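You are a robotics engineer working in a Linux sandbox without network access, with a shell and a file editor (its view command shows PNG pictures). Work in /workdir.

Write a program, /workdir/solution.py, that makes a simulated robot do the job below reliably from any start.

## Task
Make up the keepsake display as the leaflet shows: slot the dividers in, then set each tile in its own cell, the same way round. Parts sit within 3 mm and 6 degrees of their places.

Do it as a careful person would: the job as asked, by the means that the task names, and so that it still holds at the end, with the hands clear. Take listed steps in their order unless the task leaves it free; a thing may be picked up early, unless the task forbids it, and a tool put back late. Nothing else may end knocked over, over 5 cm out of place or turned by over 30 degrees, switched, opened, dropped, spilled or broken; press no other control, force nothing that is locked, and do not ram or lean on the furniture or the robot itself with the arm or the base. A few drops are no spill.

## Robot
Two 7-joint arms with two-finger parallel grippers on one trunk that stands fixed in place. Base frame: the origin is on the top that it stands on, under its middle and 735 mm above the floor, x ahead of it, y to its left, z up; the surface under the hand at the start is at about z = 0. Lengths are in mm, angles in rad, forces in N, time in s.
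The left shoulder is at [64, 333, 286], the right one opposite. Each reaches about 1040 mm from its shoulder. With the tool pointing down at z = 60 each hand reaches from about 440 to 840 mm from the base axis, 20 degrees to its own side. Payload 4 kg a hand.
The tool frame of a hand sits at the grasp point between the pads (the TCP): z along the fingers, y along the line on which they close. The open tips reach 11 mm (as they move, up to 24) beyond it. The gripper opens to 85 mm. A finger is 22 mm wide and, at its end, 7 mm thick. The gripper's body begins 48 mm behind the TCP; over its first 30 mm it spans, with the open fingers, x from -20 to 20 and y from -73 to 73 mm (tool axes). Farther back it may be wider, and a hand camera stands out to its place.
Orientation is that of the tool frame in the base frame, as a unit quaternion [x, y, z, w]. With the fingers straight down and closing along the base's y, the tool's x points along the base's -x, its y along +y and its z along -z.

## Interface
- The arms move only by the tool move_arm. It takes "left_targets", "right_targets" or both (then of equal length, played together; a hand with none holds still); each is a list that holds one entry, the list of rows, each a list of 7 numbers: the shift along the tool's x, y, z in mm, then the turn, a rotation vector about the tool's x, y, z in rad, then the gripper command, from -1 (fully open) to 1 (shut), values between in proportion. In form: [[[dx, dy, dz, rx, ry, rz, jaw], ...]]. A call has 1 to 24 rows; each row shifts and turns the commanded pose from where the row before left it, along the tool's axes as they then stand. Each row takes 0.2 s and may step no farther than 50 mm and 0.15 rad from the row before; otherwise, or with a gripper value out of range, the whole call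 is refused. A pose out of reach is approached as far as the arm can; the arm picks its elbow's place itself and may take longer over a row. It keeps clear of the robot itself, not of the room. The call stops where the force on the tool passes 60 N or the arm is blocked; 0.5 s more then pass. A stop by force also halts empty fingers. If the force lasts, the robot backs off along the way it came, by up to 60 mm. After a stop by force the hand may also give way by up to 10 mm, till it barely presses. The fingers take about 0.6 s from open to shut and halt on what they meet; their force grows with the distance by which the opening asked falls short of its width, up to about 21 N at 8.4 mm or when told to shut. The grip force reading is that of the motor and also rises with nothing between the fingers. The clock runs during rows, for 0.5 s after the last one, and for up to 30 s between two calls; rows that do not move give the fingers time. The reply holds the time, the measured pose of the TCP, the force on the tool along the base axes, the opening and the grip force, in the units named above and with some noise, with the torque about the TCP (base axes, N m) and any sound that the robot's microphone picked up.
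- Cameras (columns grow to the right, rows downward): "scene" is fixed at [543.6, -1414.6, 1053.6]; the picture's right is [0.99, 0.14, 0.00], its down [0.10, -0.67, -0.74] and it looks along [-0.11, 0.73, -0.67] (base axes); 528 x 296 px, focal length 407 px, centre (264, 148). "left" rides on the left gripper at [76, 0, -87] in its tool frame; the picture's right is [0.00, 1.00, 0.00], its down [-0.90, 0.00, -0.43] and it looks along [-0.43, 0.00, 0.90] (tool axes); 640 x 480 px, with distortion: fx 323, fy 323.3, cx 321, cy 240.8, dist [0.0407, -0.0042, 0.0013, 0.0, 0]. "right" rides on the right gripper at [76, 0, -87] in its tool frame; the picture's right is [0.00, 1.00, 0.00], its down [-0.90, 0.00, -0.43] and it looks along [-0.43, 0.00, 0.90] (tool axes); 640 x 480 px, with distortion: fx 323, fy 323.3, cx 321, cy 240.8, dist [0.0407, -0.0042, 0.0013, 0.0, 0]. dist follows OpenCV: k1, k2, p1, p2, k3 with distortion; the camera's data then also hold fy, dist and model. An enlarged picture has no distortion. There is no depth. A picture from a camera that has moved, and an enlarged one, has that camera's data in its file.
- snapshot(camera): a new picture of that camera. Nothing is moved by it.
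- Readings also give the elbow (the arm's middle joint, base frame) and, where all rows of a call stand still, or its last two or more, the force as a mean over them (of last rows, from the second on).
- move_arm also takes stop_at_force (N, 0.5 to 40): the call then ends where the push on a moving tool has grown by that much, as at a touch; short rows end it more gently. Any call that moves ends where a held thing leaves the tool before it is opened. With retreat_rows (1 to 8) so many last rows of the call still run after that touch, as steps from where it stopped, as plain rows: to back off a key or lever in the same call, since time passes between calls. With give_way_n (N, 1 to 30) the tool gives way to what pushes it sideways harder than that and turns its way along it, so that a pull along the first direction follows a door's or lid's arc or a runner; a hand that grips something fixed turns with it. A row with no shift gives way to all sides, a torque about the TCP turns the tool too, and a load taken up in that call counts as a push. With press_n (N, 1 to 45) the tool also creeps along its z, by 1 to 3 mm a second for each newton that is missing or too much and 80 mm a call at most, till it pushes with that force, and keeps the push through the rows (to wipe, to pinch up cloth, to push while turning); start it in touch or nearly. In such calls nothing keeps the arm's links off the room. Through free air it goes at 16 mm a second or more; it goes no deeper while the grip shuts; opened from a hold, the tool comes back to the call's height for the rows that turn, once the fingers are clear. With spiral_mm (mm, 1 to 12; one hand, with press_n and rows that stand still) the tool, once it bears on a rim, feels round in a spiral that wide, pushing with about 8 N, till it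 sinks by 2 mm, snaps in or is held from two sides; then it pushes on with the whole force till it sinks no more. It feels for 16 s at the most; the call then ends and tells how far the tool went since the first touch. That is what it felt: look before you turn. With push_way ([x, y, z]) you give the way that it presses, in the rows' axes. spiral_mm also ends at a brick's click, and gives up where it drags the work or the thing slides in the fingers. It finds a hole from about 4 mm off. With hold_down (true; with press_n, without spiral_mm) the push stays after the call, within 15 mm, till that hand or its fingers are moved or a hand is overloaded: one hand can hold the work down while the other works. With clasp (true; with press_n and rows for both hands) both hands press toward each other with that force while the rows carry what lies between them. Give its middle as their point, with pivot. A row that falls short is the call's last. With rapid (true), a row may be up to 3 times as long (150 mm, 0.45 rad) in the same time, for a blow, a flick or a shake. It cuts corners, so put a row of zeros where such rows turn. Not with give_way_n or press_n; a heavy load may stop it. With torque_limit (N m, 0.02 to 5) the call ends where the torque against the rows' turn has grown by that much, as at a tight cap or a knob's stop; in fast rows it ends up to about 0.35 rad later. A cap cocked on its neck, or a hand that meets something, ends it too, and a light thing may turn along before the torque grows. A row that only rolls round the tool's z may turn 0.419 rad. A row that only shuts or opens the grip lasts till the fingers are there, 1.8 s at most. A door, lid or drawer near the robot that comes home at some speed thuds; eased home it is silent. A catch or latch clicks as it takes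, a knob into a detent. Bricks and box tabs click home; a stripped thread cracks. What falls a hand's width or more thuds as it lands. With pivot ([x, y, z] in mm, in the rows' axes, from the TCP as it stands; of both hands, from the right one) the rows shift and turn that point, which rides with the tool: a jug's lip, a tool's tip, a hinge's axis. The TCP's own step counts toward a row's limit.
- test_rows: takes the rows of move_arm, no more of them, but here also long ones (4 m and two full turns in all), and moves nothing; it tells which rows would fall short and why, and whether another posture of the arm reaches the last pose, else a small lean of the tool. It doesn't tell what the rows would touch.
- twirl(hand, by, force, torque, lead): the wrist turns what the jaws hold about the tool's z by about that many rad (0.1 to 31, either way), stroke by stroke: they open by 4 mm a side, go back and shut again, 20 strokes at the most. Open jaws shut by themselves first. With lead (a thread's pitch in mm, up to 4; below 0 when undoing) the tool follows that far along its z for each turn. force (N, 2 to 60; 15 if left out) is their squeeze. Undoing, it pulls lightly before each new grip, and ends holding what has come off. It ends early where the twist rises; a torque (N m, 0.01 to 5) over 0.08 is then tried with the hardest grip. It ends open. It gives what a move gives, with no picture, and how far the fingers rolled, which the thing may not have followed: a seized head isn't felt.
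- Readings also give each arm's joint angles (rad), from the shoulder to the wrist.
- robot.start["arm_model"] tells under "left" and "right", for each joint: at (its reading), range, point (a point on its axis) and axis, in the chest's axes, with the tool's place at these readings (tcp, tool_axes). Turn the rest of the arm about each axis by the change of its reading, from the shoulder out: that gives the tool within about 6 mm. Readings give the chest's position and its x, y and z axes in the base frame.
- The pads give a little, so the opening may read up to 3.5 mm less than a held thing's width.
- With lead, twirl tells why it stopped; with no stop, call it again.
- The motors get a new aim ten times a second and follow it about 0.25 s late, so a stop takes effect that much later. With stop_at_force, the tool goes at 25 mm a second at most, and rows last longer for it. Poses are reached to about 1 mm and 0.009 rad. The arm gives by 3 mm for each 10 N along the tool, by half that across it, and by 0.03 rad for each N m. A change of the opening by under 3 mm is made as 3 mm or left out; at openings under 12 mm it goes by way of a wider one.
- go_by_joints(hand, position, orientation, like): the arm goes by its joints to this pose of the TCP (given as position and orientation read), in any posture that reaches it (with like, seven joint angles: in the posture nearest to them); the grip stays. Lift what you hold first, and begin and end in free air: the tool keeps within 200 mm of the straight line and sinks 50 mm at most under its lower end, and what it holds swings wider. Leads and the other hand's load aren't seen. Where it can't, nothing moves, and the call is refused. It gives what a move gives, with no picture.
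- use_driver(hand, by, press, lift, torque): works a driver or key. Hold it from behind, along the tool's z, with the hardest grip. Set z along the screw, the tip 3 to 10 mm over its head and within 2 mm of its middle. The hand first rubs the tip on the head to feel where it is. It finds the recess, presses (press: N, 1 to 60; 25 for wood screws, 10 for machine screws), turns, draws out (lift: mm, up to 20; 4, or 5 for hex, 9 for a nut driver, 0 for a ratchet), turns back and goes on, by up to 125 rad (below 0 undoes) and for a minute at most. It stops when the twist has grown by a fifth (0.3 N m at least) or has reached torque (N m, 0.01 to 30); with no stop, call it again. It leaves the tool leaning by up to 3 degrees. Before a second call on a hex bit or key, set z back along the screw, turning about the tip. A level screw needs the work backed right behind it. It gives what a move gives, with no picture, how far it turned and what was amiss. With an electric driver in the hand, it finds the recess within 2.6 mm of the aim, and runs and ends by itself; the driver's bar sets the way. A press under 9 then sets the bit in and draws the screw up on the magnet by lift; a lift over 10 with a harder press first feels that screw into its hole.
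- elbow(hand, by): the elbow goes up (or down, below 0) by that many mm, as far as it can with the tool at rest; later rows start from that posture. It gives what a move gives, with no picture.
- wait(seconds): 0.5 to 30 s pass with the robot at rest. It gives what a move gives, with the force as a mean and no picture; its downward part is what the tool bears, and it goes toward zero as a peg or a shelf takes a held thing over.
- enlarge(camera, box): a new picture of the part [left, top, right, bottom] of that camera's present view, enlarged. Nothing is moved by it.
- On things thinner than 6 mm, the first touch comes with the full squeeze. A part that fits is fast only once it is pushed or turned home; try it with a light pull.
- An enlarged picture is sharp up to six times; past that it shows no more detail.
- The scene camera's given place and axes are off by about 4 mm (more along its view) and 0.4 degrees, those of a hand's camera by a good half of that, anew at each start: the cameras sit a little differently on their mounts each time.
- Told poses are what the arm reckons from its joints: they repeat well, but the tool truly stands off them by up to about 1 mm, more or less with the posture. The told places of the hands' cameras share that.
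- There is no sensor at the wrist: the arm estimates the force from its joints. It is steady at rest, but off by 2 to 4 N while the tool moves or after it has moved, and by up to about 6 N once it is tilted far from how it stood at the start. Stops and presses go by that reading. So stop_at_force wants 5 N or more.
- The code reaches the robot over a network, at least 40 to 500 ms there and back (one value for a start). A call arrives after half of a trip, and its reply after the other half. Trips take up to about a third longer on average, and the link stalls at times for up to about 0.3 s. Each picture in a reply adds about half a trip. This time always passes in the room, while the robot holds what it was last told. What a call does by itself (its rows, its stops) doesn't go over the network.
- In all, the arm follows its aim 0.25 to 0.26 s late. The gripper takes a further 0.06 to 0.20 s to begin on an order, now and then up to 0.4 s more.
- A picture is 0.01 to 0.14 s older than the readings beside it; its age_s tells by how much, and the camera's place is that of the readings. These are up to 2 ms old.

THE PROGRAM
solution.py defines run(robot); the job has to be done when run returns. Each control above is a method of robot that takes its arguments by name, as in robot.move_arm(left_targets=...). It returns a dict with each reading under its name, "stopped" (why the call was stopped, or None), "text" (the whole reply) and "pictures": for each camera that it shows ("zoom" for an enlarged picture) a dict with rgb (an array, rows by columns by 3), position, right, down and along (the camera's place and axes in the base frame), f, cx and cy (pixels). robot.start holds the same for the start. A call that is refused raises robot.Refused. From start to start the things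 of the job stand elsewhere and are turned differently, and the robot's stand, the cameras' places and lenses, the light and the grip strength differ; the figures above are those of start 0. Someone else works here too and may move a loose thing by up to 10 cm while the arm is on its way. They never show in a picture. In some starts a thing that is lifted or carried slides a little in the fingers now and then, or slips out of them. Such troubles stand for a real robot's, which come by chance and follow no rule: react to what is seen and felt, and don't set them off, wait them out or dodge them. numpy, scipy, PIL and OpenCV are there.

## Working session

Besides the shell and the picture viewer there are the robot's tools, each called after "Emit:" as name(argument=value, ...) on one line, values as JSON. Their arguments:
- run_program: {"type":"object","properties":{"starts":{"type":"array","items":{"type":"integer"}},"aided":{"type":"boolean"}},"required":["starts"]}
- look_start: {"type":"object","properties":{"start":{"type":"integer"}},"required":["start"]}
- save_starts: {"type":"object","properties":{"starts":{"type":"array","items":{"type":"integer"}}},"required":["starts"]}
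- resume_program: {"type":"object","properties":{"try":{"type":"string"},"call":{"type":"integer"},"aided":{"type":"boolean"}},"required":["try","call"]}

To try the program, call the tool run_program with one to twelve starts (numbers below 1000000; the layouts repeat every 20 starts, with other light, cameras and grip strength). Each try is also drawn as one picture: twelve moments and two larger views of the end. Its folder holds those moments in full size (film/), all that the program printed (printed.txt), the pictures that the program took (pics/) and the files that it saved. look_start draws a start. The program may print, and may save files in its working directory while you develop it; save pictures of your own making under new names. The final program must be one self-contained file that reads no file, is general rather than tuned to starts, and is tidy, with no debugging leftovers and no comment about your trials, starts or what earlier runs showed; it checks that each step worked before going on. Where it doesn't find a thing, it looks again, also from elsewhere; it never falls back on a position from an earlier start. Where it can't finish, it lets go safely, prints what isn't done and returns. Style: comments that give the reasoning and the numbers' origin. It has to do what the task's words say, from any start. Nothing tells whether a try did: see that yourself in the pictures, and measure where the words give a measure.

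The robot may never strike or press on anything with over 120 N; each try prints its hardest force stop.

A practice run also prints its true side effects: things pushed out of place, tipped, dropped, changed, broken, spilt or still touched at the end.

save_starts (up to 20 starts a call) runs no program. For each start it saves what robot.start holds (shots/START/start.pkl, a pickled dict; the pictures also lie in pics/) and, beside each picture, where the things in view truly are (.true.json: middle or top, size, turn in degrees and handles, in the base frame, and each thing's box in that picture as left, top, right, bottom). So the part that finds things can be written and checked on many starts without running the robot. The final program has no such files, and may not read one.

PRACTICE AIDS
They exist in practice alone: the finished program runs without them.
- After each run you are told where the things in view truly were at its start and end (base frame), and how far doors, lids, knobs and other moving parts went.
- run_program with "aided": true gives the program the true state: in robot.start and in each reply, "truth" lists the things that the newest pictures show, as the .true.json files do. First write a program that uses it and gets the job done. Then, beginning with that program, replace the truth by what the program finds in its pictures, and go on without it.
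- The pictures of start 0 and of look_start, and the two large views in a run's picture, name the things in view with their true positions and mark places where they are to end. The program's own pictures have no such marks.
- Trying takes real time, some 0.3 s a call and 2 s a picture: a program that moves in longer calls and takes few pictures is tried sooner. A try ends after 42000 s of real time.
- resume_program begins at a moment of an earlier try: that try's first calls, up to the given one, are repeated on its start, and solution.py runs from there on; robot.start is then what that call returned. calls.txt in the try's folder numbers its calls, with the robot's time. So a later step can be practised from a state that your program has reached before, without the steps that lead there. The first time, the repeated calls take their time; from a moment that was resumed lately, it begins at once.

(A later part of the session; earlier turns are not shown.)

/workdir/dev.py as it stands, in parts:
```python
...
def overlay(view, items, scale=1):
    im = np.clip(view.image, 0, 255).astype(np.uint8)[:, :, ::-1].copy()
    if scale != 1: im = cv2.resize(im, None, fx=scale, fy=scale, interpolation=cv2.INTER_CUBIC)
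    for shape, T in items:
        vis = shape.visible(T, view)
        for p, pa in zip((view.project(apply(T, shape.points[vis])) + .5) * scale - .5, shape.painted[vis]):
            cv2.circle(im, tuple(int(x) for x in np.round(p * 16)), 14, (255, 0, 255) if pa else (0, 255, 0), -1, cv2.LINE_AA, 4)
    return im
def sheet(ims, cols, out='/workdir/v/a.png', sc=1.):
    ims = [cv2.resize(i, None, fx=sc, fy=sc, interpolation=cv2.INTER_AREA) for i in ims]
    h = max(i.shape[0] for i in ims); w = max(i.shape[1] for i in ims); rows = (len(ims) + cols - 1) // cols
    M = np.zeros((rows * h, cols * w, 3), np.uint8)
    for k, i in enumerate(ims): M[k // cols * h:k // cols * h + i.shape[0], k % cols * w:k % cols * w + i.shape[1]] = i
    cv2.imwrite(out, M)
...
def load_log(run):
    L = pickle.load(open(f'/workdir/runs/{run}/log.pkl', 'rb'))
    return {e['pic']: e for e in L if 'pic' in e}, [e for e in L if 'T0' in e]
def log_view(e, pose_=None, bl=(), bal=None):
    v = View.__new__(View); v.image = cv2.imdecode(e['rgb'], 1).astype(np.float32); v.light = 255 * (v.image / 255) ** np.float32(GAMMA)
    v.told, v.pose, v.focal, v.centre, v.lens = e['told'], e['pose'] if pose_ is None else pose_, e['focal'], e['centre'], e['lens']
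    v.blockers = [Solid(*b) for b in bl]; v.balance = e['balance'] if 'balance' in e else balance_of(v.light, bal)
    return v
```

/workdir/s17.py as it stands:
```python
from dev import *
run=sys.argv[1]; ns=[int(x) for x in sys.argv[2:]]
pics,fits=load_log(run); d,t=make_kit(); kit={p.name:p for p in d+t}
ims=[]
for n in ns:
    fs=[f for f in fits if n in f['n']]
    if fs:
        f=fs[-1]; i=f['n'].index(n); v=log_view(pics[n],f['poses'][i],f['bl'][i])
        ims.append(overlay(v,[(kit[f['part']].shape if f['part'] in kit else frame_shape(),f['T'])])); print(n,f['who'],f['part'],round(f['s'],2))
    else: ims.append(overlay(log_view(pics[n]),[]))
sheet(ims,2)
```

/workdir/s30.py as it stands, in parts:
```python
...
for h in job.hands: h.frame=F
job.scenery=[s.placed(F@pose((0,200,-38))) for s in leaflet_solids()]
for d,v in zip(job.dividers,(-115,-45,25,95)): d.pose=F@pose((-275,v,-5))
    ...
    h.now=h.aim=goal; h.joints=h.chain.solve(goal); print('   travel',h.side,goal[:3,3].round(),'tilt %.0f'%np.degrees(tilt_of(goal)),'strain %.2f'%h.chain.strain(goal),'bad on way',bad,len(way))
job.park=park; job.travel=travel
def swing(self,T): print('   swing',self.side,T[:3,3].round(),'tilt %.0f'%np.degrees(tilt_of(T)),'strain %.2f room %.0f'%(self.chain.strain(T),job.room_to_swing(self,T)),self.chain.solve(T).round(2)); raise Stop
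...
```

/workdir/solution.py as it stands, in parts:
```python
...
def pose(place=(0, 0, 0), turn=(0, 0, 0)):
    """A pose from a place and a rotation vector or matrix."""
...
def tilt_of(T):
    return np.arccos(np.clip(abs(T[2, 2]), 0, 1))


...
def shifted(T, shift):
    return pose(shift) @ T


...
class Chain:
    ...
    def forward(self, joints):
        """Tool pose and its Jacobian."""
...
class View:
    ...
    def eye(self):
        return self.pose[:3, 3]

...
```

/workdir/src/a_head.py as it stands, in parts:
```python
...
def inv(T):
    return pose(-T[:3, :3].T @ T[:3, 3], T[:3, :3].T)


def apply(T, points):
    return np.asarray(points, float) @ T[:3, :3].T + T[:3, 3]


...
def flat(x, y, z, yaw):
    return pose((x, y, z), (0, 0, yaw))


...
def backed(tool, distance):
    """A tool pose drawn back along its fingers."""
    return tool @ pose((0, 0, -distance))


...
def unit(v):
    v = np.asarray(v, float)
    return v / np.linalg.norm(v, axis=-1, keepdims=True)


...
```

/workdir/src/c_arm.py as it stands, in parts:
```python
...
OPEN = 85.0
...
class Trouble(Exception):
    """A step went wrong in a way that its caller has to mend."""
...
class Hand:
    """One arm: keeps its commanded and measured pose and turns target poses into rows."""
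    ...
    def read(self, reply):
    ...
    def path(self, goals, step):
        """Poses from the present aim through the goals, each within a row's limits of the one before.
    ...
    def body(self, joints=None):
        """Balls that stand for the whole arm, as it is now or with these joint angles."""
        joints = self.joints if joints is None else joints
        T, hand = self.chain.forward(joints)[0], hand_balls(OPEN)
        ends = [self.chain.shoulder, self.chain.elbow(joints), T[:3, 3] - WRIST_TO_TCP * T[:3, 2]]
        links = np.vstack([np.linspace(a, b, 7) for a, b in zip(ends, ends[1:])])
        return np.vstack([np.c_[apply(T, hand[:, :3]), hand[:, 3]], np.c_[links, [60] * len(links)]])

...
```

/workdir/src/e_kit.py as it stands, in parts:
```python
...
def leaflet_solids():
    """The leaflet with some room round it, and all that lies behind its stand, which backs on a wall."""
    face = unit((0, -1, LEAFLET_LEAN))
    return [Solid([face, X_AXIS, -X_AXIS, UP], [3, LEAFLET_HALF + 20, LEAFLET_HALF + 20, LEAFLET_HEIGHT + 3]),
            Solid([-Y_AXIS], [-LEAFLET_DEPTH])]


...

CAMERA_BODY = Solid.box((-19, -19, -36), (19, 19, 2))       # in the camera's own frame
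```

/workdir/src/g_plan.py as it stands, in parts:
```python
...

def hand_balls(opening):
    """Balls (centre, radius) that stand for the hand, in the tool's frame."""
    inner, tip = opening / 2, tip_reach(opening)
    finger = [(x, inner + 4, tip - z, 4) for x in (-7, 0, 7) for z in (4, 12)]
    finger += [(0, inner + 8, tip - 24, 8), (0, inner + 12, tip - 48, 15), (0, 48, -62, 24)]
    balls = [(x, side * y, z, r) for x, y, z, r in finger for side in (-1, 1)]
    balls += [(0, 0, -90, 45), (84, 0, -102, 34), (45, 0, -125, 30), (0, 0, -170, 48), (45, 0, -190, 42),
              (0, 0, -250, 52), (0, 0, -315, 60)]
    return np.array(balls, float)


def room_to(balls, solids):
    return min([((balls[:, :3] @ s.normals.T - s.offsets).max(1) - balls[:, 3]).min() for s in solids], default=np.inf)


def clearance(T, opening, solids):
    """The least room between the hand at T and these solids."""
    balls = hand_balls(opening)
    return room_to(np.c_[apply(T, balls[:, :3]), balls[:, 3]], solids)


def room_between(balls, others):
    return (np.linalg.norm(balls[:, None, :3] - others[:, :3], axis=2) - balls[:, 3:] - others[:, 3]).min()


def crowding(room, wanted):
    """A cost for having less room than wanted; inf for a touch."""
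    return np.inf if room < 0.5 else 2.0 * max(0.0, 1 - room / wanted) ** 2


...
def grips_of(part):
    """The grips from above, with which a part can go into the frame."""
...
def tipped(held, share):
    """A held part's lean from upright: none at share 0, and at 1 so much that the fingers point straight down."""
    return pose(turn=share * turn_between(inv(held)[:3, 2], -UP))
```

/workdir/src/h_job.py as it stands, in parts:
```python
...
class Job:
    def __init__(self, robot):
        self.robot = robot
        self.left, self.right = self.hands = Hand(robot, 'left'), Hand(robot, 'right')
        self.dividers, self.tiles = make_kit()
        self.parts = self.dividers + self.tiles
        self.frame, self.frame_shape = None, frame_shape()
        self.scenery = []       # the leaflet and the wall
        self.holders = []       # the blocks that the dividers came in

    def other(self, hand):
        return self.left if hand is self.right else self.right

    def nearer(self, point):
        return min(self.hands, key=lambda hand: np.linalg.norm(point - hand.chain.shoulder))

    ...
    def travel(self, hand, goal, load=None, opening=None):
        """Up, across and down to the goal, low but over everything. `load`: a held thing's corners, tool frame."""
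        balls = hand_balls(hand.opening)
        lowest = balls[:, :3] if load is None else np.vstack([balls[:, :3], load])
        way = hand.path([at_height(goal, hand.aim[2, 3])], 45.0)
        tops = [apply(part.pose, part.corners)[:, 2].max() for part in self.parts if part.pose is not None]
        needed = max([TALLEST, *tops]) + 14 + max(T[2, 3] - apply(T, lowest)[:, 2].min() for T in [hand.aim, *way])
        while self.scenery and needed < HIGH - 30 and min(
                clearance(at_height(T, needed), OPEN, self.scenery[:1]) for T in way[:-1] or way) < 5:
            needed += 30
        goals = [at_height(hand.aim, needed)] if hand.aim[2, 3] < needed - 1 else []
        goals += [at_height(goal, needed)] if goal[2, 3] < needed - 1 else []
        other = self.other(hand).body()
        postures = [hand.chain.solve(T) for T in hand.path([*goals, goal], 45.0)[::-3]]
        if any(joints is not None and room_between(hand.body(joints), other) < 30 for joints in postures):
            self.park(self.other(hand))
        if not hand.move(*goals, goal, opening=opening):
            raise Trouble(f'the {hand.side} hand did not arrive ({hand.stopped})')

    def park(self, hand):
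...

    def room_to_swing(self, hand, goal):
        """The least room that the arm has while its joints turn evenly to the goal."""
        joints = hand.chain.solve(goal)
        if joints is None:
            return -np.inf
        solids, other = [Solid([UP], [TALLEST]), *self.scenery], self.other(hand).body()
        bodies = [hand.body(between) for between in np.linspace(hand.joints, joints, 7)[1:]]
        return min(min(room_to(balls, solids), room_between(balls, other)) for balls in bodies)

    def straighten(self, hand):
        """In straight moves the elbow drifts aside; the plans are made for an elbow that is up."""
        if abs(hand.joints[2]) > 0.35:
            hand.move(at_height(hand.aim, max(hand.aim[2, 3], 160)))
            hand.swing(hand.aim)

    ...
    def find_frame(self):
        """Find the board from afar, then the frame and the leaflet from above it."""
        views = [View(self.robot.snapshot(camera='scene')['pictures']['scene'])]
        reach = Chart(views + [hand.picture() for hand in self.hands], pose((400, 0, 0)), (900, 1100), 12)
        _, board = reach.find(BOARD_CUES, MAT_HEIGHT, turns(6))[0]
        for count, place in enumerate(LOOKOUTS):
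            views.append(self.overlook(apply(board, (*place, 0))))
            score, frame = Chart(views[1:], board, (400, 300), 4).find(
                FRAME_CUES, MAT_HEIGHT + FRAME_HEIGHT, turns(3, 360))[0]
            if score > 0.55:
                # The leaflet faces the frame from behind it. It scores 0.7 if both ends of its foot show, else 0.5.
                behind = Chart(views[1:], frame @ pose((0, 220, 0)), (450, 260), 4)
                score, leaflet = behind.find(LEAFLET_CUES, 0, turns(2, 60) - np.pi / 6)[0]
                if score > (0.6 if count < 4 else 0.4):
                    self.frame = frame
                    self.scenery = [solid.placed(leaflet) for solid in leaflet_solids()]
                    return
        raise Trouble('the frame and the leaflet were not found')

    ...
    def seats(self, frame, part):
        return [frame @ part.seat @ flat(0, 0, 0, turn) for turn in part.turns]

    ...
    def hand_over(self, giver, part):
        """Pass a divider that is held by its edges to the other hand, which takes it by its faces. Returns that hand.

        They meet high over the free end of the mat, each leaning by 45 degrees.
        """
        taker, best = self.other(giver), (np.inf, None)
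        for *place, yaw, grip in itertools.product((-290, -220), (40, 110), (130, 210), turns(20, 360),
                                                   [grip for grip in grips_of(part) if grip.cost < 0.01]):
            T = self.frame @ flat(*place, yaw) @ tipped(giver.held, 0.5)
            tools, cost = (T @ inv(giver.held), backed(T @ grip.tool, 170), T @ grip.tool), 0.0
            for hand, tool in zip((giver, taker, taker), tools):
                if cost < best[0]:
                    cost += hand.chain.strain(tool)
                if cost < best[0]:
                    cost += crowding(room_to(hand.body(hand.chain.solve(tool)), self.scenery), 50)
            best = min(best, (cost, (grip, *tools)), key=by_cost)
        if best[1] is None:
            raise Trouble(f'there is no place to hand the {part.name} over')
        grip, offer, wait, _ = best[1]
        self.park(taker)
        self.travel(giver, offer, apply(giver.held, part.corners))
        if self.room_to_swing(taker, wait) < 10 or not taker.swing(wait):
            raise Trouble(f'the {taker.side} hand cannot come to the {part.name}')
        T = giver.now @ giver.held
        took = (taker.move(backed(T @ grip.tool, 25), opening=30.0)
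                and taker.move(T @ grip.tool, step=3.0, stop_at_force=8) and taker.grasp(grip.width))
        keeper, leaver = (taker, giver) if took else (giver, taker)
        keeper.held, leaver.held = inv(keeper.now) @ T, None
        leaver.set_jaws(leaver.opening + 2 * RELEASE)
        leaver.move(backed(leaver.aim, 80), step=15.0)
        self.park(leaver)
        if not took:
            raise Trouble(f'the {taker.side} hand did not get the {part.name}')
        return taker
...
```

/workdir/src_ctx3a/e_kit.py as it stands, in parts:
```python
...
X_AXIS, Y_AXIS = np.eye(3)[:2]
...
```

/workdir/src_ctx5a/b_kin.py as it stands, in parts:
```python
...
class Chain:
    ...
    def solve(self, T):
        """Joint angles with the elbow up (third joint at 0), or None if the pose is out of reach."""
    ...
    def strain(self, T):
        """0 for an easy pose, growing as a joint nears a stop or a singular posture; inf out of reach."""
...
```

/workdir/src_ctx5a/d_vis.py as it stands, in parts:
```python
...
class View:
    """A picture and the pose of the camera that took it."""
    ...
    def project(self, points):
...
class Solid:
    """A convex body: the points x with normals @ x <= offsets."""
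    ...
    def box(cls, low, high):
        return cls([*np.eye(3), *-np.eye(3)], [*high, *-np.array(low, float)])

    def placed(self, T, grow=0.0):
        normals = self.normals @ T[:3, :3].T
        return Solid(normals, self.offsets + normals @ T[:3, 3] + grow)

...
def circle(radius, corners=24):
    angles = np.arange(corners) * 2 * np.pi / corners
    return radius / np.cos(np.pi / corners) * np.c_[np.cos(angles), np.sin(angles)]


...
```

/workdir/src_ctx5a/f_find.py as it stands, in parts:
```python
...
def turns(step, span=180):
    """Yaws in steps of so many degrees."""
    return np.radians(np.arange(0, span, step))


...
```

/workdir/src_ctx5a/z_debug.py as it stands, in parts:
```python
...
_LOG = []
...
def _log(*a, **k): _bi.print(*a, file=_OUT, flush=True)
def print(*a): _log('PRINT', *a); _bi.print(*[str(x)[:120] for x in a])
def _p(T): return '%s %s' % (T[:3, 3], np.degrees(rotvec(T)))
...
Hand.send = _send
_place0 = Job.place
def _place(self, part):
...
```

```bash
cd /workdir && python3 - <<'E'
def sub(f, old, new, count=1):
    s=open(f).read(); assert old in s, (f, old[:60]); open(f,'w').write(s.replace(old,new,count))
def between(f, a, b, new):
    s=open(f).read(); i=s.index(a); j=s.index(b,i) if b else len(s); open(f,'w').write(s[:i]+new+s[j:])
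H='src/h_job.py'
sub(H,'''    def room_to_swing(self, hand, goal):
        """The least room that the arm has while its joints turn evenly to the goal."""''','''    def room_to_swing(self, hand, goal, other_joints=None):
        """The least room that the arm has while its joints turn evenly to the goal."""''')
sub(H,"*self.scenery], self.other(hand).body()","*self.scenery], self.other(hand).body(other_joints)")
between(H,"        taker, best = self.other(giver), (np.inf, None)","        T = giver.now @ giver.held",'''        taker, best = self.other(giver), (np.inf, None)
        self.park(taker)
        plain_grips = [grip for grip in grips_of(part) if grip.cost < 0.01]
        for *place, yaw, grip in itertools.product((-300, -230), (50, 130), (130, 210), turns(15, 360), plain_grips):
            T = self.frame @ flat(*place, yaw) @ tipped(giver.held, 0.5)
            offer, wait = T @ inv(giver.held), backed(T @ grip.tool, 110)
            cost = giver.chain.strain(offer)
            if cost < best[0]:
                cost += taker.chain.strain(wait) + taker.chain.strain(T @ grip.tool)
            if cost < best[0]:
                joints = giver.chain.solve(offer)
                room = min(room_to(giver.body(joints), self.scenery), self.room_to_swing(taker, wait, joints))
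                best = min(best, (cost + crowding(room - 20, 60), (grip, offer, wait)), key=by_cost)
        if best[1] is None:
            raise Trouble(f'there is no place to hand the {part.name} over')
        grip, offer, wait = best[1]
        self.travel(giver, offer, apply(giver.held, part.corners))
        self.straighten(giver)
        if not taker.swing(wait):
            raise Trouble(f'the {taker.side} hand cannot come to the {part.name}')
''')
E
sed -i 's/^job.park=park;/job.straighten=lambda h:0; job.park=park;/' s30.py; python3 s30.py
```

```text
(-275, -80, -27, 90, 0) left (True, np.float64(24.0), 0.4, 'tilt 0') 0.3s
   travel left [184. -94. 175.] tilt 45 strain 0.23 bad on way 0 31
   swing right [293. -54. 252.] tilt 45 strain 0.16 room 58 [ 0.55  0.65  0.    1.42 -0.38  1.76 -2.06]
   0.7s
(-275, -80, -27, -90, 0) right None 0.4s
(-275, -115, -17, 90, 0) left (True, np.float64(24.0), 0.4, 'tilt 0') 0.3s
   travel left [184. -94. 175.] tilt 45 strain 0.23 bad on way 0 20
   swing right [293. -54. 252.] tilt 45 strain 0.16 room 58 [ 0.55  0.65  0.    1.42 -0.38  1.76 -2.06]
   0.7s
(-275, -115, -17, -90, 0) left (True, np.float64(24.0), 0.4, 'tilt 0') 0.4s
   travel left [184. -14. 175.] tilt 45 strain 0.26 bad on way 0 10
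   swing right [293. -54. 252.] tilt 45 strain 0.16 room 58 [ 0.55  0.65  0.    1.42 -0.38  1.76 -2.06]
   0.6s
(-200, 130, -27, 90, 5) left (True, np.float64(24.0), 0.4, 'tilt 0') 0.4s
   travel left [184. -14. 175.] tilt 45 strain 0.26 bad on way 0 32
   swing right [293. -54. 252.] tilt 45 strain 0.16 room 58 [ 0.55  0.65  0.    1.42 -0.38  1.76 -2.06]
   0.7s
(-200, 130, -27, -90, 0) left (True, np.float64(24.0), 0.4, 'tilt 0') 0.3s
   travel left [184. -94. 175.] tilt 45 strain 0.23 bad on way 0 10
   swing right [293. -54. 252.] tilt 45 strain 0.16 room 58 [ 0.55  0.65  0.    1.42 -0.38  1.76 -2.06]
   0.7s
(0, 0, 2, 90, 90) right (True, np.float64(24.0), 0.4, 'tilt 0') 0.3s
   travel right [ 282. -143.  175.] tilt 45 strain 0.00 bad on way 0 19
   swing left [ 173. -103.  252.] tilt 45 strain 0.20 room 59 [1.81 0.48 0.   1.73 0.8  1.28 2.52]
   0.8s
(0, 0, 2, -90, 20) right (True, np.float64(24.0), 0.4, 'tilt 0') 0.4s
   travel right [184. -94. 175.] tilt 45 strain 0.44 bad on way 2 39
   swing left [293. -54. 252.] tilt 45 strain 0.38 room 58 [ 0.7   0.79  0.    1.15 -0.49  1.83  0.9 ]
   0.9s
(0, 0, -22, 90, 20) left (True, np.float64(24.0), 0.4, 'tilt 0') 0.3s
   travel left [184. -94. 175.] tilt 45 strain 0.23 bad on way 0 34
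   swing right [293. -54. 252.] tilt 45 strain 0.16 room 58 [ 0.55  0.65  0.    1.42 -0.38  1.76 -2.06]
   0.7s
(-275, -80, -21, 50, 0) left (True, np.float64(21.0), 0.4, 'tilt 0') 0.3s
   travel left [294. -10. 252.] tilt 25 strain 0.00 bad on way 0 9
   swing right [279. -82. 356.] tilt 25 strain 0.00 room 25 [ 0.88 -0.26  0.    2.01  0.05  0.96 -1.69]
   1.5s
(-275, -80, -21, 125, 0) left (True, np.float64(22.0), 0.4, 'tilt 0') 0.3s
    there is no place to hand the long divider over
(-275, -80, -21, 65, 0) left (True, np.float64(23.4), 0.4, 'tilt 0') 0.2s
   travel left [275. -64. 252.] tilt 33 strain 0.01 bad on way 0 14
   swing right [ 303. -148.  349.] tilt 32 strain 0.00 room 30 [ 0.17  0.16  0.    1.71 -0.46  1.62  0.67]
   1.3s
```

View /workdir/start0/pics/000_scene.png

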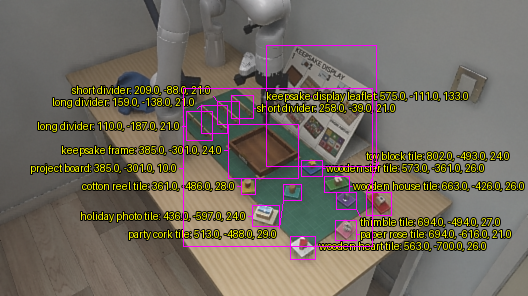

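```bash
cd /workdir && ls runs/016_start7/film | tail -5; python3 -c "
import cv2,glob
f=sorted(glob.glob('runs/016_start7/film/*'))
ims=[cv2.imread(x) for x in f[-2:]]; print([i.shape for i in ims])
import numpy as np
h=min(i.shape[0] for i in ims)
cv2.imwrite('v/a.png',cv2.resize(np.hstack([i[:h] for i in ims]),None,fx=.7,fy=.7,interpolation=cv2.INTER_AREA))"
```

```text
07_263s.png
08_331s.png
09_454s.png
10_570s.png
11_678s.png
[(400, 640, 3), (400, 640, 3)]
```

View /workdir/v/a.png

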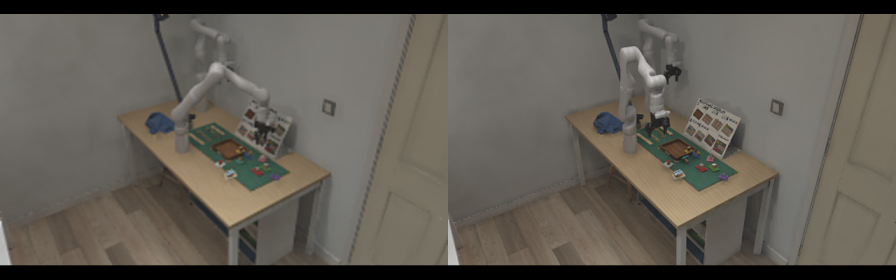

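```bash
cd /workdir && cat > s31.py <<'E'
from dev import *
s=pickle.load(open('shots/7/start.pkl','rb')); v=View(s['pictures']['scene'])
pics,_=load_log('016_start7'); w=log_view(pics[35]); w2=log_view(pics[23])
ims=[]
for view,sc in((v,4),(w,1.5),(w2,1.5)):
    im=overlay(view,[],sc)
    for z in range(0,700,50):
        p=((view.project(np.array([0,0,z*1.]))+.5)*sc).astype(int); cv2.circle(im,tuple(map(int,p)),3,(0,0,255),-1)
    ims.append(im[:720,200:1160] if view is v else im)
sheet(ims,3,sc=.55)
E
python3 s31.py
```

```text
(no output)
```

View /workdir/v/a.png

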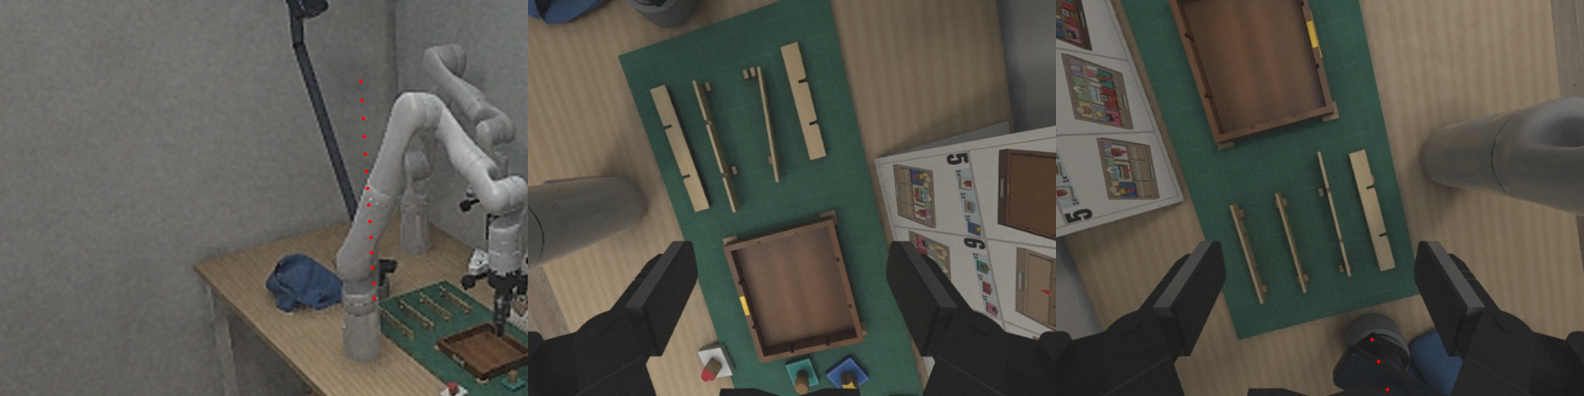

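```bash
cd /workdir && python3 - <<'E'
def sub(f, old, new, count=1):
    s=open(f).read(); assert old in s, (f, old[:60]); open(f,'w').write(s.replace(old,new,count))
H='src/h_job.py'
sub(H,"self.scenery = [solid.placed(leaflet) for solid in leaflet_solids()]","self.scenery = [*[solid.placed(leaflet) for solid in leaflet_solids()], MAST]")
sub(H,"self.scenery = []       # the leaflet and the wall","self.scenery = []       # the leaflet, the wall and the mast")
sub('src/e_kit.py',"CAMERA_BODY = Solid.box(","MAST = Solid([unit((1, 0, 0.22)), Y_AXIS, -Y_AXIS], [50, 50, 50])    # the robot's own, leaning back from the origin\nCAMERA_BODY = Solid.box(")
sub(H,"itertools.product((-300, -230), (50, 130), (130, 210), turns(15, 360), plain_grips)","itertools.product((-260, -180), (50, 130), (130, 210), turns(15, 360), plain_grips)")
sub('s30.py',"for s in leaflet_solids()]","for s in leaflet_solids()]+[MAST]")
E
python3 s30.py
```

```text
(-275, -80, -27, 90, 0) left (True, np.float64(24.0), 0.4, 'tilt 0') 0.3s
   travel left [310. -58. 255.] tilt 45 strain 0.82 bad on way 0 10
   swing right [ 350. -166.  332.] tilt 45 strain 0.13 room 59 [-0.19  0.05  0.    2.04 -0.79  1.34  0.5 ]
   0.8s
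(-275, -80, -27, -90, 0) right None 0.4s
(-275, -115, -17, 90, 0) left (True, np.float64(24.0), 0.4, 'tilt 0') 0.3s
   travel left [252. -48. 255.] tilt 45 strain 0.82 bad on way 0 17
   swing right [366. -67. 332.] tilt 45 strain 0.36 room 59 [ 0.3   0.55  0.    1.33 -0.56  1.82 -2.38]
   0.7s
(-275, -115, -17, -90, 0) left (True, np.float64(24.0), 0.4, 'tilt 0') 0.4s
   travel left [ 333. -114.  255.] tilt 45 strain 0.77 bad on way 0 31
   swing right [ 293. -223.  332.] tilt 45 strain 0.06 room 60 [-0.45 -0.04  0.    2.12 -0.69  1.49  0.67]
   0.7s
(-200, 130, -27, 90, 5) left (True, np.float64(24.0), 0.4, 'tilt 0') 0.4s
   travel left [ 333. -114.  255.] tilt 45 strain 0.77 bad on way 0 10
   swing right [ 293. -223.  332.] tilt 45 strain 0.06 room 60 [-0.45 -0.04  0.    2.12 -0.69  1.49  0.67]
   0.7s
(-200, 130, -27, -90, 0) left (True, np.float64(24.0), 0.4, 'tilt 0') 0.3s
   travel left [252. -48. 255.] tilt 45 strain 0.82 bad on way 0 13
   swing right [366. -67. 332.] tilt 45 strain 0.36 room 59 [ 0.3   0.55  0.    1.33 -0.56  1.82 -2.38]
   0.7s
(0, 0, 2, 90, 90) right (True, np.float64(24.0), 0.4, 'tilt 0') 0.3s
   travel right [ 362. -127.  255.] tilt 45 strain 0.22 bad on way 0 21
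   swing left [268. -60. 332.] tilt 45 strain 0.26 room 60 [ 1.58  0.14  0.    1.94  0.91  1.05 -0.21]
   0.9s
(0, 0, 2, -90, 20) right (True, np.float64(24.0), 0.4, 'tilt 0') 0.4s
   travel right [ 333. -162.  255.] tilt 45 strain 0.22 bad on way 0 8
   swing left [293. -54. 332.] tilt 45 strain 0.32 room 58 [ 0.61  0.03  0.    2.06 -0.95  0.79 -0.  ]
   0.8s
(0, 0, -22, 90, 20) left (True, np.float64(24.0), 0.4, 'tilt 0') 0.3s
   travel left [310. -58. 255.] tilt 45 strain 0.82 bad on way 0 9
   swing right [ 350. -166.  332.] tilt 45 strain 0.13 room 59 [-0.19  0.05  0.    2.04 -0.79  1.34  0.5 ]
   0.7s
(-275, -80, -21, 50, 0) left (True, np.float64(21.0), 0.4, 'tilt 0') 0.3s
   travel left [321. -52. 252.] tilt 25 strain 0.00 bad on way 0 9
   swing right [ 324. -126.  356.] tilt 25 strain 0.00 room 25 [ 0.42 -0.21  0.    1.98 -0.29  1.03 -0.84]
   1.5s
(-275, -80, -21, 125, 0) left (True, np.float64(22.0), 0.4, 'tilt 0') 0.4s
    there is no place to hand the long divider over
(-275, -80, -21, 65, 0) left (True, np.float64(23.4), 0.4, 'tilt 0') 0.2s
   travel left [310. -99. 252.] tilt 33 strain 0.00 bad on way 0 14
   swing right [ 338. -184.  349.] tilt 32 strain 0.02 room 30 [ 0.07  0.23  0.    1.62 -0.42  1.68 -2.39]
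   1.3s
```

```bash
cd /workdir && python3 - <<'E'
def sub(f, old, new, count=1):
    s=open(f).read(); assert old in s, (f, old[:60]); open(f,'w').write(s.replace(old,new,count))
H='src/h_job.py'; G='src/g_plan.py'
sub(G,'''def hand_balls(opening):
    """Balls (centre, radius) that stand for the hand, in the tool's frame."""''','''def hand_balls(T, opening):
    """Balls (centre, radius) that stand for the hand at this pose."""''')
sub(G,"    return np.array(balls, float)\n","    balls = np.array(balls, float)\n    return np.c_[apply(T, balls[:, :3]), balls[:, 3]]\n")
sub(G,'''    balls = hand_balls(opening)
    return room_to(np.c_[apply(T, balls[:, :3]), balls[:, 3]], solids)''','''    return room_to(hand_balls(T, opening), solids)''')
sub('src/c_arm.py',"        T, hand = self.chain.forward(joints)[0], hand_balls(OPEN)\n","        T = self.chain.forward(joints)[0]\n")
sub('src/c_arm.py',"np.vstack([np.c_[apply(T, hand[:, :3]), hand[:, 3]], np.c_[links","np.vstack([hand_balls(T, OPEN), np.c_[links")
sub(H,"        balls = hand_balls(hand.opening)\n","        balls = hand_balls(np.eye(4), hand.opening)\n")
sub(H,"        plain_grips = [grip for grip in grips_of(part) if grip.cost < 0.01]\n","""        giving = hand_balls(inv(giver.held), giver.opening)
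        grips = [grip for grip in grips_of(part) if grip.cost < 0.01 and room_between(hand_balls(grip.tool, 30), giving) > 6]
""")
sub(H,"turns(15, 360), plain_grips)","turns(15, 360), grips)")
sub('src/z_debug.py',"_place0 = Job.place","""_plan0 = Job.plan
def _plan(self, part, preferred=None):
    h, g = _plan0(self, part, preferred)
    if preferred: _log('  plan', h.side, g and (g.by_edges, round(float(g.width), 1), round(float(g.cost), 2), 'tool tilt %.0f' % np.degrees(tilt_of(part.pose @ g.askew))))
    return h, g
Job.plan = _plan
_lg0 = Job.let_go
def _lg(self, hand, part):
    _lg0(self, hand, part); _log('  let go', _p(part.pose), 'tilt %.0f' % np.degrees(np.arccos(part.pose[2, 2])))
Job.let_go = _lg
_place0 = Job.place""")
E
python3 s30.py | tail -8
cat > exp/slip.py <<'E'


# ======== EXPERIMENT: let go of parts once during the carry; the normal flow recovers
_rng = np.random.default_rng(int(_time.time() * 1000) % 2 ** 31)
_DROP = [None]; _DONE = set(); _CHANCE = {Divider: 1.0, Tile: 1.0}
_send1 = Hand.send
def _send2(self, rows, **o):
    if _DROP[0] is not None and self.held is not None:
        k = min(_DROP[0], len(rows) - 1); _DROP[0] = None
        rows = [list(r) for r in rows[:k + 3]]
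        for r in rows[k:]: r[6] = max(-1, 1 - (self.opening + 14) / 42.5)
        _send1(self, rows, **o); _send1(self, [[0, 0, 0, 0, 0, 0, self.jaw]] * 4)
        self.stopped = 'test drop: commanded pose is now the measured'
        self.robot.move_arm(**{self.side + '_targets': [[[0, 0, 0, 0, 0, 0, self.jaw]]]})
        return
    _send1(self, rows, **o)
Hand.send = _send2
_insert0 = Job.insert
def _insert(self, hand, part):
    if id(part) not in _DONE and _rng.random() < _CHANCE[type(part)]:
        seat = min(self.seats(hand.frame, part), key=lambda s: hand.chain.strain(s @ inv(hand.held)))
        way = hand.path([shifted(seat, (0, 0, 40)) @ inv(hand.held)], 45.)
        _DROP[0] = int(_rng.integers(1, max(2, len(way) + 2))); _log('DROP', part.name, _DROP[0], len(way))
    _DONE.add(id(part))
    return _insert0(self, hand, part)
Job.insert = _insert
_mf1 = Job.hunt
def _hunt2(self, part, near):
    try: return _mf1(self, part, near)
    finally:
        tr = self.robot.snapshot(camera=self.nearer(near).side).get('truth', []); _LOG.append(dict(truth=tr, part=part.name))
        key = part.name if isinstance(part, Divider) else part.name.split()[-1]
        for t in tr:
            if key in t['name']: _log('TRUE', t['name'], t['centre'], t['yaw'], t['tilt'])
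Job.hunt = _hunt2
def print(*a): _log('PRINT', *a); str(a[0]).startswith('Trying') or _bi.print(*[str(x)[:120] for x in a])
E
./build.sh dev && cat exp/slip.py >> solution.py && python3 -m py_compile solution.py
```

```text
   swing right [ 350. -166.  332.] tilt 45 strain 0.13 room 59 [-0.19  0.05  0.    2.04 -0.79  1.34  0.5 ]
   0.7s
(-275, -80, -21, 50, 0) left (True, np.float64(21.0), 0.4, 'tilt 0') 0.3s
    there is no place to hand the long divider over
(-275, -80, -21, 125, 0) left (True, np.float64(22.0), 0.4, 'tilt 0') 0.4s
    there is no place to hand the long divider over
(-275, -80, -21, 65, 0) left (True, np.float64(23.4), 0.4, 'tilt 0') 0.2s
    there is no place to hand the long divider over
1955 solution.py
```

Emit:
run_program(starts=[0,7], aided=true)

```text
start 0: the program ran to its end; ended at 651 s after 358 calls; force stops 0; side effects: none; picture: runs/017_start0/film.png
truly, at the start (base frame, mm): long divider middle [110.0, -187.0, 21.0], turned -45.0 degrees; long divider middle [159.0, -138.0, 21.0], turned -45.0 degrees; short divider middle [209.0, -88.0, 21.0], turned -45.0 degrees; short divider middle [258.0, -39.0, 21.0], turned -45.0 degrees; cotton reel tile middle [361.0, -486.0, 28.0], turned 106.0 degrees; wooden house tile middle [663.0, -426.0, 26.0], turned 29.0 degrees; thimble tile middle [694.0, -494.0, 27.0], turned -40.0 degrees; wooden star tile middle [573.0, -361.0, 26.0], turned -45.0 degrees; holiday photo tile middle [436.0, -597.0, 24.0], turned -16.0 degrees; wooden heart tile middle [563.0, -700.0, 26.0], turned -135.0 degrees; paper rose tile middle [694.0, -616.0, 21.0], turned 55.0 degrees; toy block tile middle [802.0, -493.0, 24.0], turned -48.0 degrees; party cork tile middle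 [513.0, -488.0, 29.0], turned -6.0 degrees; keepsake display leaflet middle [575.0, -111.0, 133.0], turned -45.0 degrees; keepsake frame middle [385.0, -301.0, 24.0], turned -45.0 degrees; project board middle [385.0, -301.0, 10.0], turned -45.0 degrees
truly, at the end (base frame, mm): long divider middle [364.0, -321.0, 26.0], turned -45.0 degrees; long divider middle [407.0, -279.0, 26.0], turned -45.0 degrees; short divider middle [206.0, -85.0, 21.0], turned -45.0 degrees; short divider middle [316.0, -151.0, 11.0], turned 8.0 degrees; cotton reel tile middle [361.0, -486.0, 28.0], turned 106.0 degrees; wooden house tile middle [663.0, -426.0, 26.0], turned 29.0 degrees; thimble tile middle [694.0, -494.0, 27.0], turned -40.0 degrees; wooden star tile middle [573.0, -361.0, 26.0], turned -45.0 degrees; holiday photo tile middle [435.0, -597.0, 24.0], turned -16.0 degrees; wooden heart tile middle [563.0, -700.0, 26.0], turned -135.0 degrees; paper rose tile middle [694.0, -616.0, 21.0], turned 54.0 degrees; toy block tile middle [802.0, -493.0, 24.0], turned -48.0 degrees; party cork tile middle [513.0, -488.0, 29.0], turned -6.0 degrees
Giving up: without all dividers the tiles have no cells.
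Not done: short divider, short divider, cotton reel, house, thimble, star, photo, heart, rose, toy block, cork.

start 7: the program ran to its end; ended at 2917 s after 1350 calls; force stops 0; side effects: none; picture: runs/017_start7/film.png
truly, at the start (base frame, mm): long divider middle [110.0, -187.0, 21.0], turned -45.0 degrees; long divider middle [159.0, -138.0, 21.0], turned -45.0 degrees; short divider middle [209.0, -88.0, 21.0], turned -45.0 degrees; short divider middle [258.0, -39.0, 21.0], turned -45.0 degrees; cotton reel tile middle [556.0, -630.0, 28.0], turned 46.0 degrees; wooden house tile middle [658.0, -408.0, 26.0], turned 122.0 degrees; thimble tile middle [717.0, -577.0, 25.0], turned -19.0 degrees; wooden star tile middle [540.0, -392.0, 26.0], turned 161.0 degrees; holiday photo tile middle [431.0, -590.0, 24.0], turned -149.0 degrees; wooden heart tile middle [333.0, -497.0, 23.0], turned -128.0 degrees; paper rose tile middle [735.0, -465.0, 26.0], turned -119.0 degrees; toy block tile middle [593.0, -524.0, 26.0], turned 133.0 degrees; party cork tile middle [473.0, -431.0, 29.0], turned 140.0 degrees; keepsake display leaflet middle [605.0, -137.0, 133.0], turned -45.0 degrees; keepsake frame middle [385.0, -301.0, 24.0], turned -45.0 degrees; project board middle [385.0, -301.0, 10.0], turned -45.0 degrees
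truly, at the end (base frame, mm): long divider middle [364.0, -322.0, 26.0], turned -45.0 degrees; long divider middle [406.0, -279.0, 26.0], turned -45.0 degrees; short divider middle [412.0, -328.0, 26.0], turned -135.0 degrees; short divider middle [357.0, -273.0, 26.0], turned 45.0 degrees; cotton reel tile middle [376.0, -214.0, 33.0], turned 135.0 degrees; wooden house tile middle [424.0, -262.0, 31.0], turned -45.0 degrees; thimble tile middle [471.0, -308.0, 32.0], turned -45.0 degrees; wooden star tile middle [337.0, -253.0, 31.0], turned -45.0 degrees; holiday photo tile middle [386.0, -300.0, 31.0], turned -45.0 degrees; wooden heart tile middle [432.0, -348.0, 31.0], turned -45.0 degrees; paper rose tile middle [298.0, -293.0, 31.0], turned -45.0 degrees; toy block tile middle [346.0, -339.0, 31.0], turned -45.0 degrees; party cork tile middle [393.0, -386.0, 34.0], turned 135.0 degrees
The display is made up.
```

```bash
cd /workdir && cat > lg.sh <<'E'
#!/bin/bash
# compact recovery log
grep -E "^(==|DROP|PRINT|TRUE|    at .*cover|  plan|EXC|Trace|   fit measure_fallen)" runs/$1/log.txt | sed -E 's/ +/ /g; s/PRINT Trying again: /! /; s/ fit measure_fallen (\[[0-9]+).* ([0-9.]+)$/ hunt \1] s=\2/; s/ cover.*//; s/^ at (\[[^]]*\]) \[[^]]*\]/ at \1/; s/the (left|right) hand did not arrive \(test drop.*/dropped/' | grep -v "^TRUE.*21.0\] -45.0 0$" | grep -v "^TRUE.*divider.*26.0\] .* 0$" | grep -v '^DROP' | awk '/^==/{printf "\n%s", $0; next} {printf " |%s", $0} END{print ""}'
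E
chmod +x lg.sh; ./lg.sh 017_start0; ./lg.sh 017_start7
```

```text
== long divider real 93 | plan left (False, 4.0, 0.06, 'tool tilt 5') |! dropped | hunt [18] s=0.76 | at [ 217.57 -145.44 11.05] tilt 89 |TRUE long divider [209.0, -155.0, 11.0] -43.0 90 | plan left (True, 24.1, 0.4, 'tool tilt 0')
== long divider real 239 | plan left (False, 4.0, 0.06, 'tool tilt 5') |! dropped | hunt [34] s=0.71 | at [ 359.91 -334.87 29.11] tilt 90 |TRUE long divider [369.0, -327.0, 29.0] -47.0 90 | plan right (True, 24.0, 0.4, 'tool tilt 0')
== short divider real 391 | plan left (False, 4.0, 0.0, 'tool tilt 0') |! dropped | hunt [50] s=0.73 | at [ 315.69 -142.08 11.53] tilt 102 |TRUE short divider [317.0, -154.0, 14.0] 6.0 104 | plan right None |! the short divider is out of reach. |! the short divider is not where it was seen. | hunt [57] s=0.78 | at [ 315.4 -142.08 10.99] tilt 103 |TRUE short divider [317.0, -154.0, 14.0] 6.0 104 | plan right (True, 24.3, 0.4, 'tool tilt 0') |! the fingers met something on the way to the short divider. |! the short divider is not where it was seen. | hunt [65] s=0.75 | at [ 315.32 -142.05 11.13] tilt 104 |TRUE short divider [317.0, -154.0, 14.0] 6.0 104 | plan right (True, 24.3, 0.4, 'tool tilt 0') |! the fingers met something on the way to the short divider. |! the short divider is not where it was seen. | hunt [73] s=0.76 | at [ 315.55 -142.1 11.66] tilt 104 |TRUE short divider [317.0, -154.0, 14.0] 6.0 104 | plan right (True, 24.3, 0.4, 'tool tilt 0') |! the short divider has slipped out. | hunt [79] s=0.76 | at [ 314.18 -139.22 11. ] tilt 91 |TRUE short divider [316.0, -151.0, 11.0] 8.0 90 | plan right (True, 24.1, 0.4, 'tool tilt 0') |! the fingers met something on the way to the short divider. | hunt [85] s=0.75 | at [ 314.29 -139.21 10.73]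 tilt 92 |TRUE short divider [316.0, -151.0, 11.0] 8.0 90 | plan right (True, 24.1, 0.4, 'tool tilt 0') |! the fingers met something on the way to the short divider. |PRINT Giving up: without all dividers the tiles have no cells. |PRINT Not done: short divider, short divider, cotton reel, house, thimble, star, photo, heart, rose, toy block, cork.

== long divider real 101 | plan left (False, 4.0, 0.06, 'tool tilt 5') |! dropped | hunt [19] s=0.79 | at [ 396.46 -266.7 28.64] tilt 93 |TRUE long divider [405.0, -257.0, 29.0] -40.0 91 | plan right (True, 24.2, 0.4, 'tool tilt 0')
== long divider real 266 | plan left (False, 4.0, 0.06, 'tool tilt 5') |! dropped | hunt [35] s=0.66 | at [ 160.46 -230.57 22.81] tilt 62 |TRUE long divider [168.0, -222.0, 17.0] -41.0 60 | plan left (True, 23.0, 0.4, 'tool tilt 0') |! there is no place to hand the long divider over. | hunt [41] s=0.78 | at [ 464.54 -221. 11. ] tilt 92 |TRUE long divider [474.0, -212.0, 11.0] -45.0 90 | plan right (True, 24.1, 0.4, 'tool tilt 0')
== short divider real 491 | plan left (False, 4.0, 0.0, 'tool tilt 0') |! dropped | hunt [57] s=0.84 | at [ 292.23 -116.82 10.97] tilt 173 |TRUE short divider [292.0, -113.0, 21.0] -17.0 0 | plan right (True, 7.1, 0.4, 'tool tilt 0') |! the short divider is not between the fingers. | plan left (False, 4.0, 0.0, 'tool tilt 0')
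== short divider real 653 | plan right (False, 4.0, 0.06, 'tool tilt 5') |! dropped | hunt [82] s=0.74 | at [ 276.42 -154.66 11.73] tilt 89 |TRUE short divider [289.0, -152.0, 11.0] -83.0 90 | plan right (True, 24.1, 0.4, 'tool tilt 0') |! the short divider has to be taken another way. | plan right (False, 4.0, 0.06, 'tool tilt 5')
== cotton reel real 858 | plan right (False, 24.0, 0.0, 'tool tilt 0') |! dropped | hunt [106] s=0.76 | at [ 468. -308.46 35.56] tilt 31 |TRUE cotton reel tile [465.0, -311.0, 43.0] -136.0 32 | plan right (False, 24.0, 0.56, 'tool tilt 16')
== house real 972 | plan right (False, 22.0, 0.0, 'tool tilt 0') |! dropped | hunt [122] s=0.80 | at [ 460.63 -274.1 48.15] tilt 0 |TRUE wooden house tile [461.0, -273.0, 55.0] -73.0 0 | plan right (False, 22.0, 0.0, 'tool tilt 0')
== thimble real 1078 | plan right (False, 19.0, 0.56, 'tool tilt 7') |! dropped | hunt [138] s=0.67 | at [ 662.83 -479.89 18.34] tilt 1 |TRUE thimble tile [664.0, -479.0, 27.0] -27.0 0 | plan right (False, 19.0, 0.0, 'tool tilt 1')
== star real 1173 | plan right (False, 27.1, 0.06, 'tool tilt 5') |! dropped | hunt [154] s=0.71 | at [ 469.56 -325.18 46.03] tilt 168 |TRUE wooden star tile [470.0, -328.0, 63.0] -144.0 13 | plan right (True, 54.0, 5.97, 'tool tilt 31') |! the star has to be stood up first. | hunt [160] s=0.74 | at [ 366.91 -113.85 19.46] tilt 0 |TRUE wooden star tile [367.0, -113.0, 26.0] 136.0 0 | plan right (False, 27.1, 0.06, 'tool tilt 5')
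== photo real 1376 | plan right (False, 34.0, 0.0, 'tool tilt 10') |! dropped | hunt [176] s=0.31 | at [ 434.93 -447.12 42.13] tilt 8 |TRUE holiday photo tile [429.0, -444.0, 40.0] -110.0 49 |! the photo does not show round there. |! the photo is not where it was seen. | hunt [186] s=0.23 | at [ 432.55 -459.15 25.45] tilt 15 |TRUE holiday photo tile [429.0, -444.0, 40.0] -110.0 49 |! the photo does not show round there. |! the photo was not found. | hunt [201] s=0.22 | at [ 428.73 -456.43 25.62] tilt 14 |TRUE holiday photo tile [429.0, -444.0, 40.0] -110.0 49 |! the photo does not show round there. |! the photo is not where it was seen. | hunt [213] s=0.65 | at [ 432.39 -445.99 35.63] tilt 49 |TRUE holiday photo tile [429.0, -444.0, 40.0] -110.0 49 | plan left (False, 46.0, 1.15, 'tool tilt 40')
== heart real 1968 | plan right (False, 24.6, 0.0, 'tool tilt 13') |! dropped | hunt [229] s=0.90 | at [ 400.98 -420.01 38.69] tilt 180 |TRUE wooden heart tile [402.0, -419.0, 55.0] -80.0 0 | plan right (True, 50.0, 5.15, 'tool tilt 50') |! the heart has to be stood up first. | hunt [235] s=0.26 | at [ 720.23 -259.38 48.14] tilt 86 |TRUE wooden heart tile [555.0, -450.0, 29.0] 1.0 120 |! the heart does not show round there. |! the heart was not found. | hunt [250] s=0.83 | at [ 553.69 -444.78 32.27] tilt 120 |TRUE wooden heart tile [555.0, -450.0, 29.0] 1.0 120 | plan right (True, 50.0, 1.95, 'tool tilt 40') |! the heart has to be stood up first. | hunt [256] s=0.82 | at [ 554.22 -432.14 19.91] tilt 0 |TRUE wooden heart tile [555.0, -431.0, 26.0] 180.0 0 | plan right (False, 24.6, 0.0, 'tool tilt 0')
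== rose real 2436 | plan right (False, 24.0, 0.25, 'tool tilt 10') |! dropped | hunt [272] s=0.83 | at [ 307.95 -299.21 48.41] tilt 1 |TRUE paper rose tile [309.0, -299.0, 55.0] -47.0 0 | plan right (False, 24.0, 0.25, 'tool tilt 9')
== toy block real 2576 | plan right (False, 24.0, 0.06, 'tool tilt 5') |! dropped | hunt [288] s=0.79 | at [ 524.85 -450.6 24.82] tilt 9 |TRUE toy block tile [527.0, -451.0, 32.0] 134.0 9 | plan right (False, 24.0, 0.06, 'tool tilt 10')
== cork real 2686 | plan right (False, 24.0, 0.0, 'tool tilt 0') |! dropped | hunt [304] s=0.39 | at [ 394.49 -329.17 37.21] tilt 126 |TRUE party cork tile [450.0, -436.0, 26.0] 39.0 113 |! the cork does not show round there. |! the cork was not found. | hunt [319] s=0.47 | at [ 451.33 -431.6 50.92] tilt 88 |TRUE party cork tile [450.0, -436.0, 26.0] 39.0 113 |! the cork does not show round there. |! the cork was not found. | hunt [334] s=0.32 | at [ 365.09 -339.88 55.59] tilt 131 |TRUE party cork tile [450.0, -436.0, 26.0] 39.0 113 |! the cork does not show round there. |! the cork was not found. | hunt [349] s=0.83 | at [ 446.09 -433.07 25.12] tilt 100 |TRUE party cork tile [450.0, -436.0, 26.0] 39.0 113 | plan right (True, 50.0, 3.05, 'tool tilt 2') |! the cork has moved. |! the cork was not found. | hunt [365] s=0.82 | at [ 443.16 -429.43 26.26] tilt 113 |TRUE party cork tile [450.0, -436.0, 26.0] 39.0 113 | plan right (True, 50.0, 2.47, 'tool tilt 23') |! the cork has to be stood up first.
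== cork real 3419 | hunt [372] s=0.82 | at [ 508.69 -402.03 19.21] tilt 1 |TRUE party cork tile [510.0, -401.0, 29.0] -45.0 0 | plan right (False, 24.0, 0.0, 'tool tilt 1') |PRINT The display is made up.
```

```bash
cd /workdir && grep -n -B7 "fingers met" runs/017_start0/log.txt | cut -c1-210 | tail -18; grep -n -B12 "slipped out" runs/017_start0/log.txt | cut -c1-200 | tail -9; python3 s17.py 017_start0 85 88
```

```text
--
377-TRUE short divider [316.0, -151.0, 11.0] 8.0 90
378-  plan right (True, 24.1, 0.4, 'tool tilt 0')
379-    mv r 14 [ 355.6 -145.9   77.6] e [ 0.12 -0.51 -0.41] 5.0 F [-1.  -0.2 -0.4] op 85.2 0.1   
380-   fit take [82] [ 0.07 -0.15 -0.06] [-0.03 -0.02 -0.03] 0.79
381-    mv r 2 [ 355.6 -145.9   78. ] e [ 0.12 -0.51 -0.01] 3.0 F [-1.   0.1 -0.3] op 33.2 0.0   
382-    mv r 3 [ 355.4 -145.3   55. ] e [-0.03  0.17  0.  ] 5.2 F [1.  0.5 0.2] op 33.2 0.1   
383-    mv r 8 [ 355.2 -145.7   37.3] e [-0.25 -0.24  4.3 ] 4.9 F [-1.2 -0.8  4. ] op 33.2 0.2 {'stop_at_force': 8} stopped in row 8 (right hand): the force on the tool changed by as much as was asked; the comm
384:PRINT Trying again: the fingers met something on the way to the short divider.
--
400-    mv r 1 [ 327.  -167.3  160.3] e [-0.11  0.38  0.3 ] 4.0 F [-1.1 -0.6  1.2] op 85.2 0.1   
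401-    swing r True [ 327.11 -167.68  160.  ] [0.29 0.38 0.3 ] tilt 0 
402-    mv r 14 [ 355.9 -144.6   77.5] e [ 0.31  0.79 -0.43] 5.3 F [-0.3 -0.4  0.5] op 85.2 0.1   
403-   fit take [88] [ 0.26  0.05 -0.07] [-0.03 -0.   -0.04] 0.78
404-    mv r 2 [ 355.8 -144.8   77.5] e [ 0.21  0.59 -0.43] 4.5 F [-0.3 -0.4  0.5] op 33.2 0.2   
405-    mv r 3 [ 355.8 -145.3   55. ] e [ 0.33  0.16 -0.1 ] 5.7 F [-0.9 -1.   1.9] op 33.2 0.0   
406-    mv r 8 [ 355.3 -145.5   37.1] e [-0.2  -0.05  4.  ] 5.6 F [-1.5 -2.1  3.3] op 33.2 0.3 {'stop_at_force': 8} stopped in row 8 (right hand): the force on the tool changed by as much as was asked; the comm
407:PRINT Trying again: the fingers met something on the way to the short divider.
357-    swing r True [ 307.76 -171.    160.  ] [ 0.24 -0.   -0.1 ] tilt 0 
358-    mv r 7 [ 276.8 -158.    79.2] e [-0.22 -0.03  0.66] 2.3 F [-0.6 -0.3  1.4] op 84.8 0.1   
359-   fit take [76] [ 0.12 -0.39 -0.19] [-0.05  0.01 -0.02] 0.70
360-    mv r 2 [ 277.  -157.8   79.4] e [-0.02  0.17  0.86] 2.2 F [-0.5 -0.7  0.8] op 33.2 0.1   
361-    mv r 3 [ 277.2 -157.6   55.7] e [0.21 0.44 0.24] 1.6 F [-1.6 -0.2  1.1] op 33.2 0.0   
362-    mv r 8 [ 277.3 -157.6   33.7] e [0.29 0.43 0.24] 1.6 F [-0.9 -1.   1.4] op 33.6 0.6 {'stop_at_force': 8}  
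363-    mv r 4 [ 278.3 -157.2   36.2] e [1.29 0.83 2.74] 10.0 F [1.  0.3 8.7] op 22.4 5.1   
364-    mv r 3 [ 277.1 -157.7   47.5] e [ 0.09  0.33 -1.96] 3.8 F [ 0.  -0.6 -0.2] op 20.0 0.0  stopped in row 3 (right hand): the held thing left the tool; the commanded pose is now the measured one 
365:PRINT Trying again: the short divider has slipped out.
85 measure_fallen short divider 0.75
88 take short divider 0.78
```

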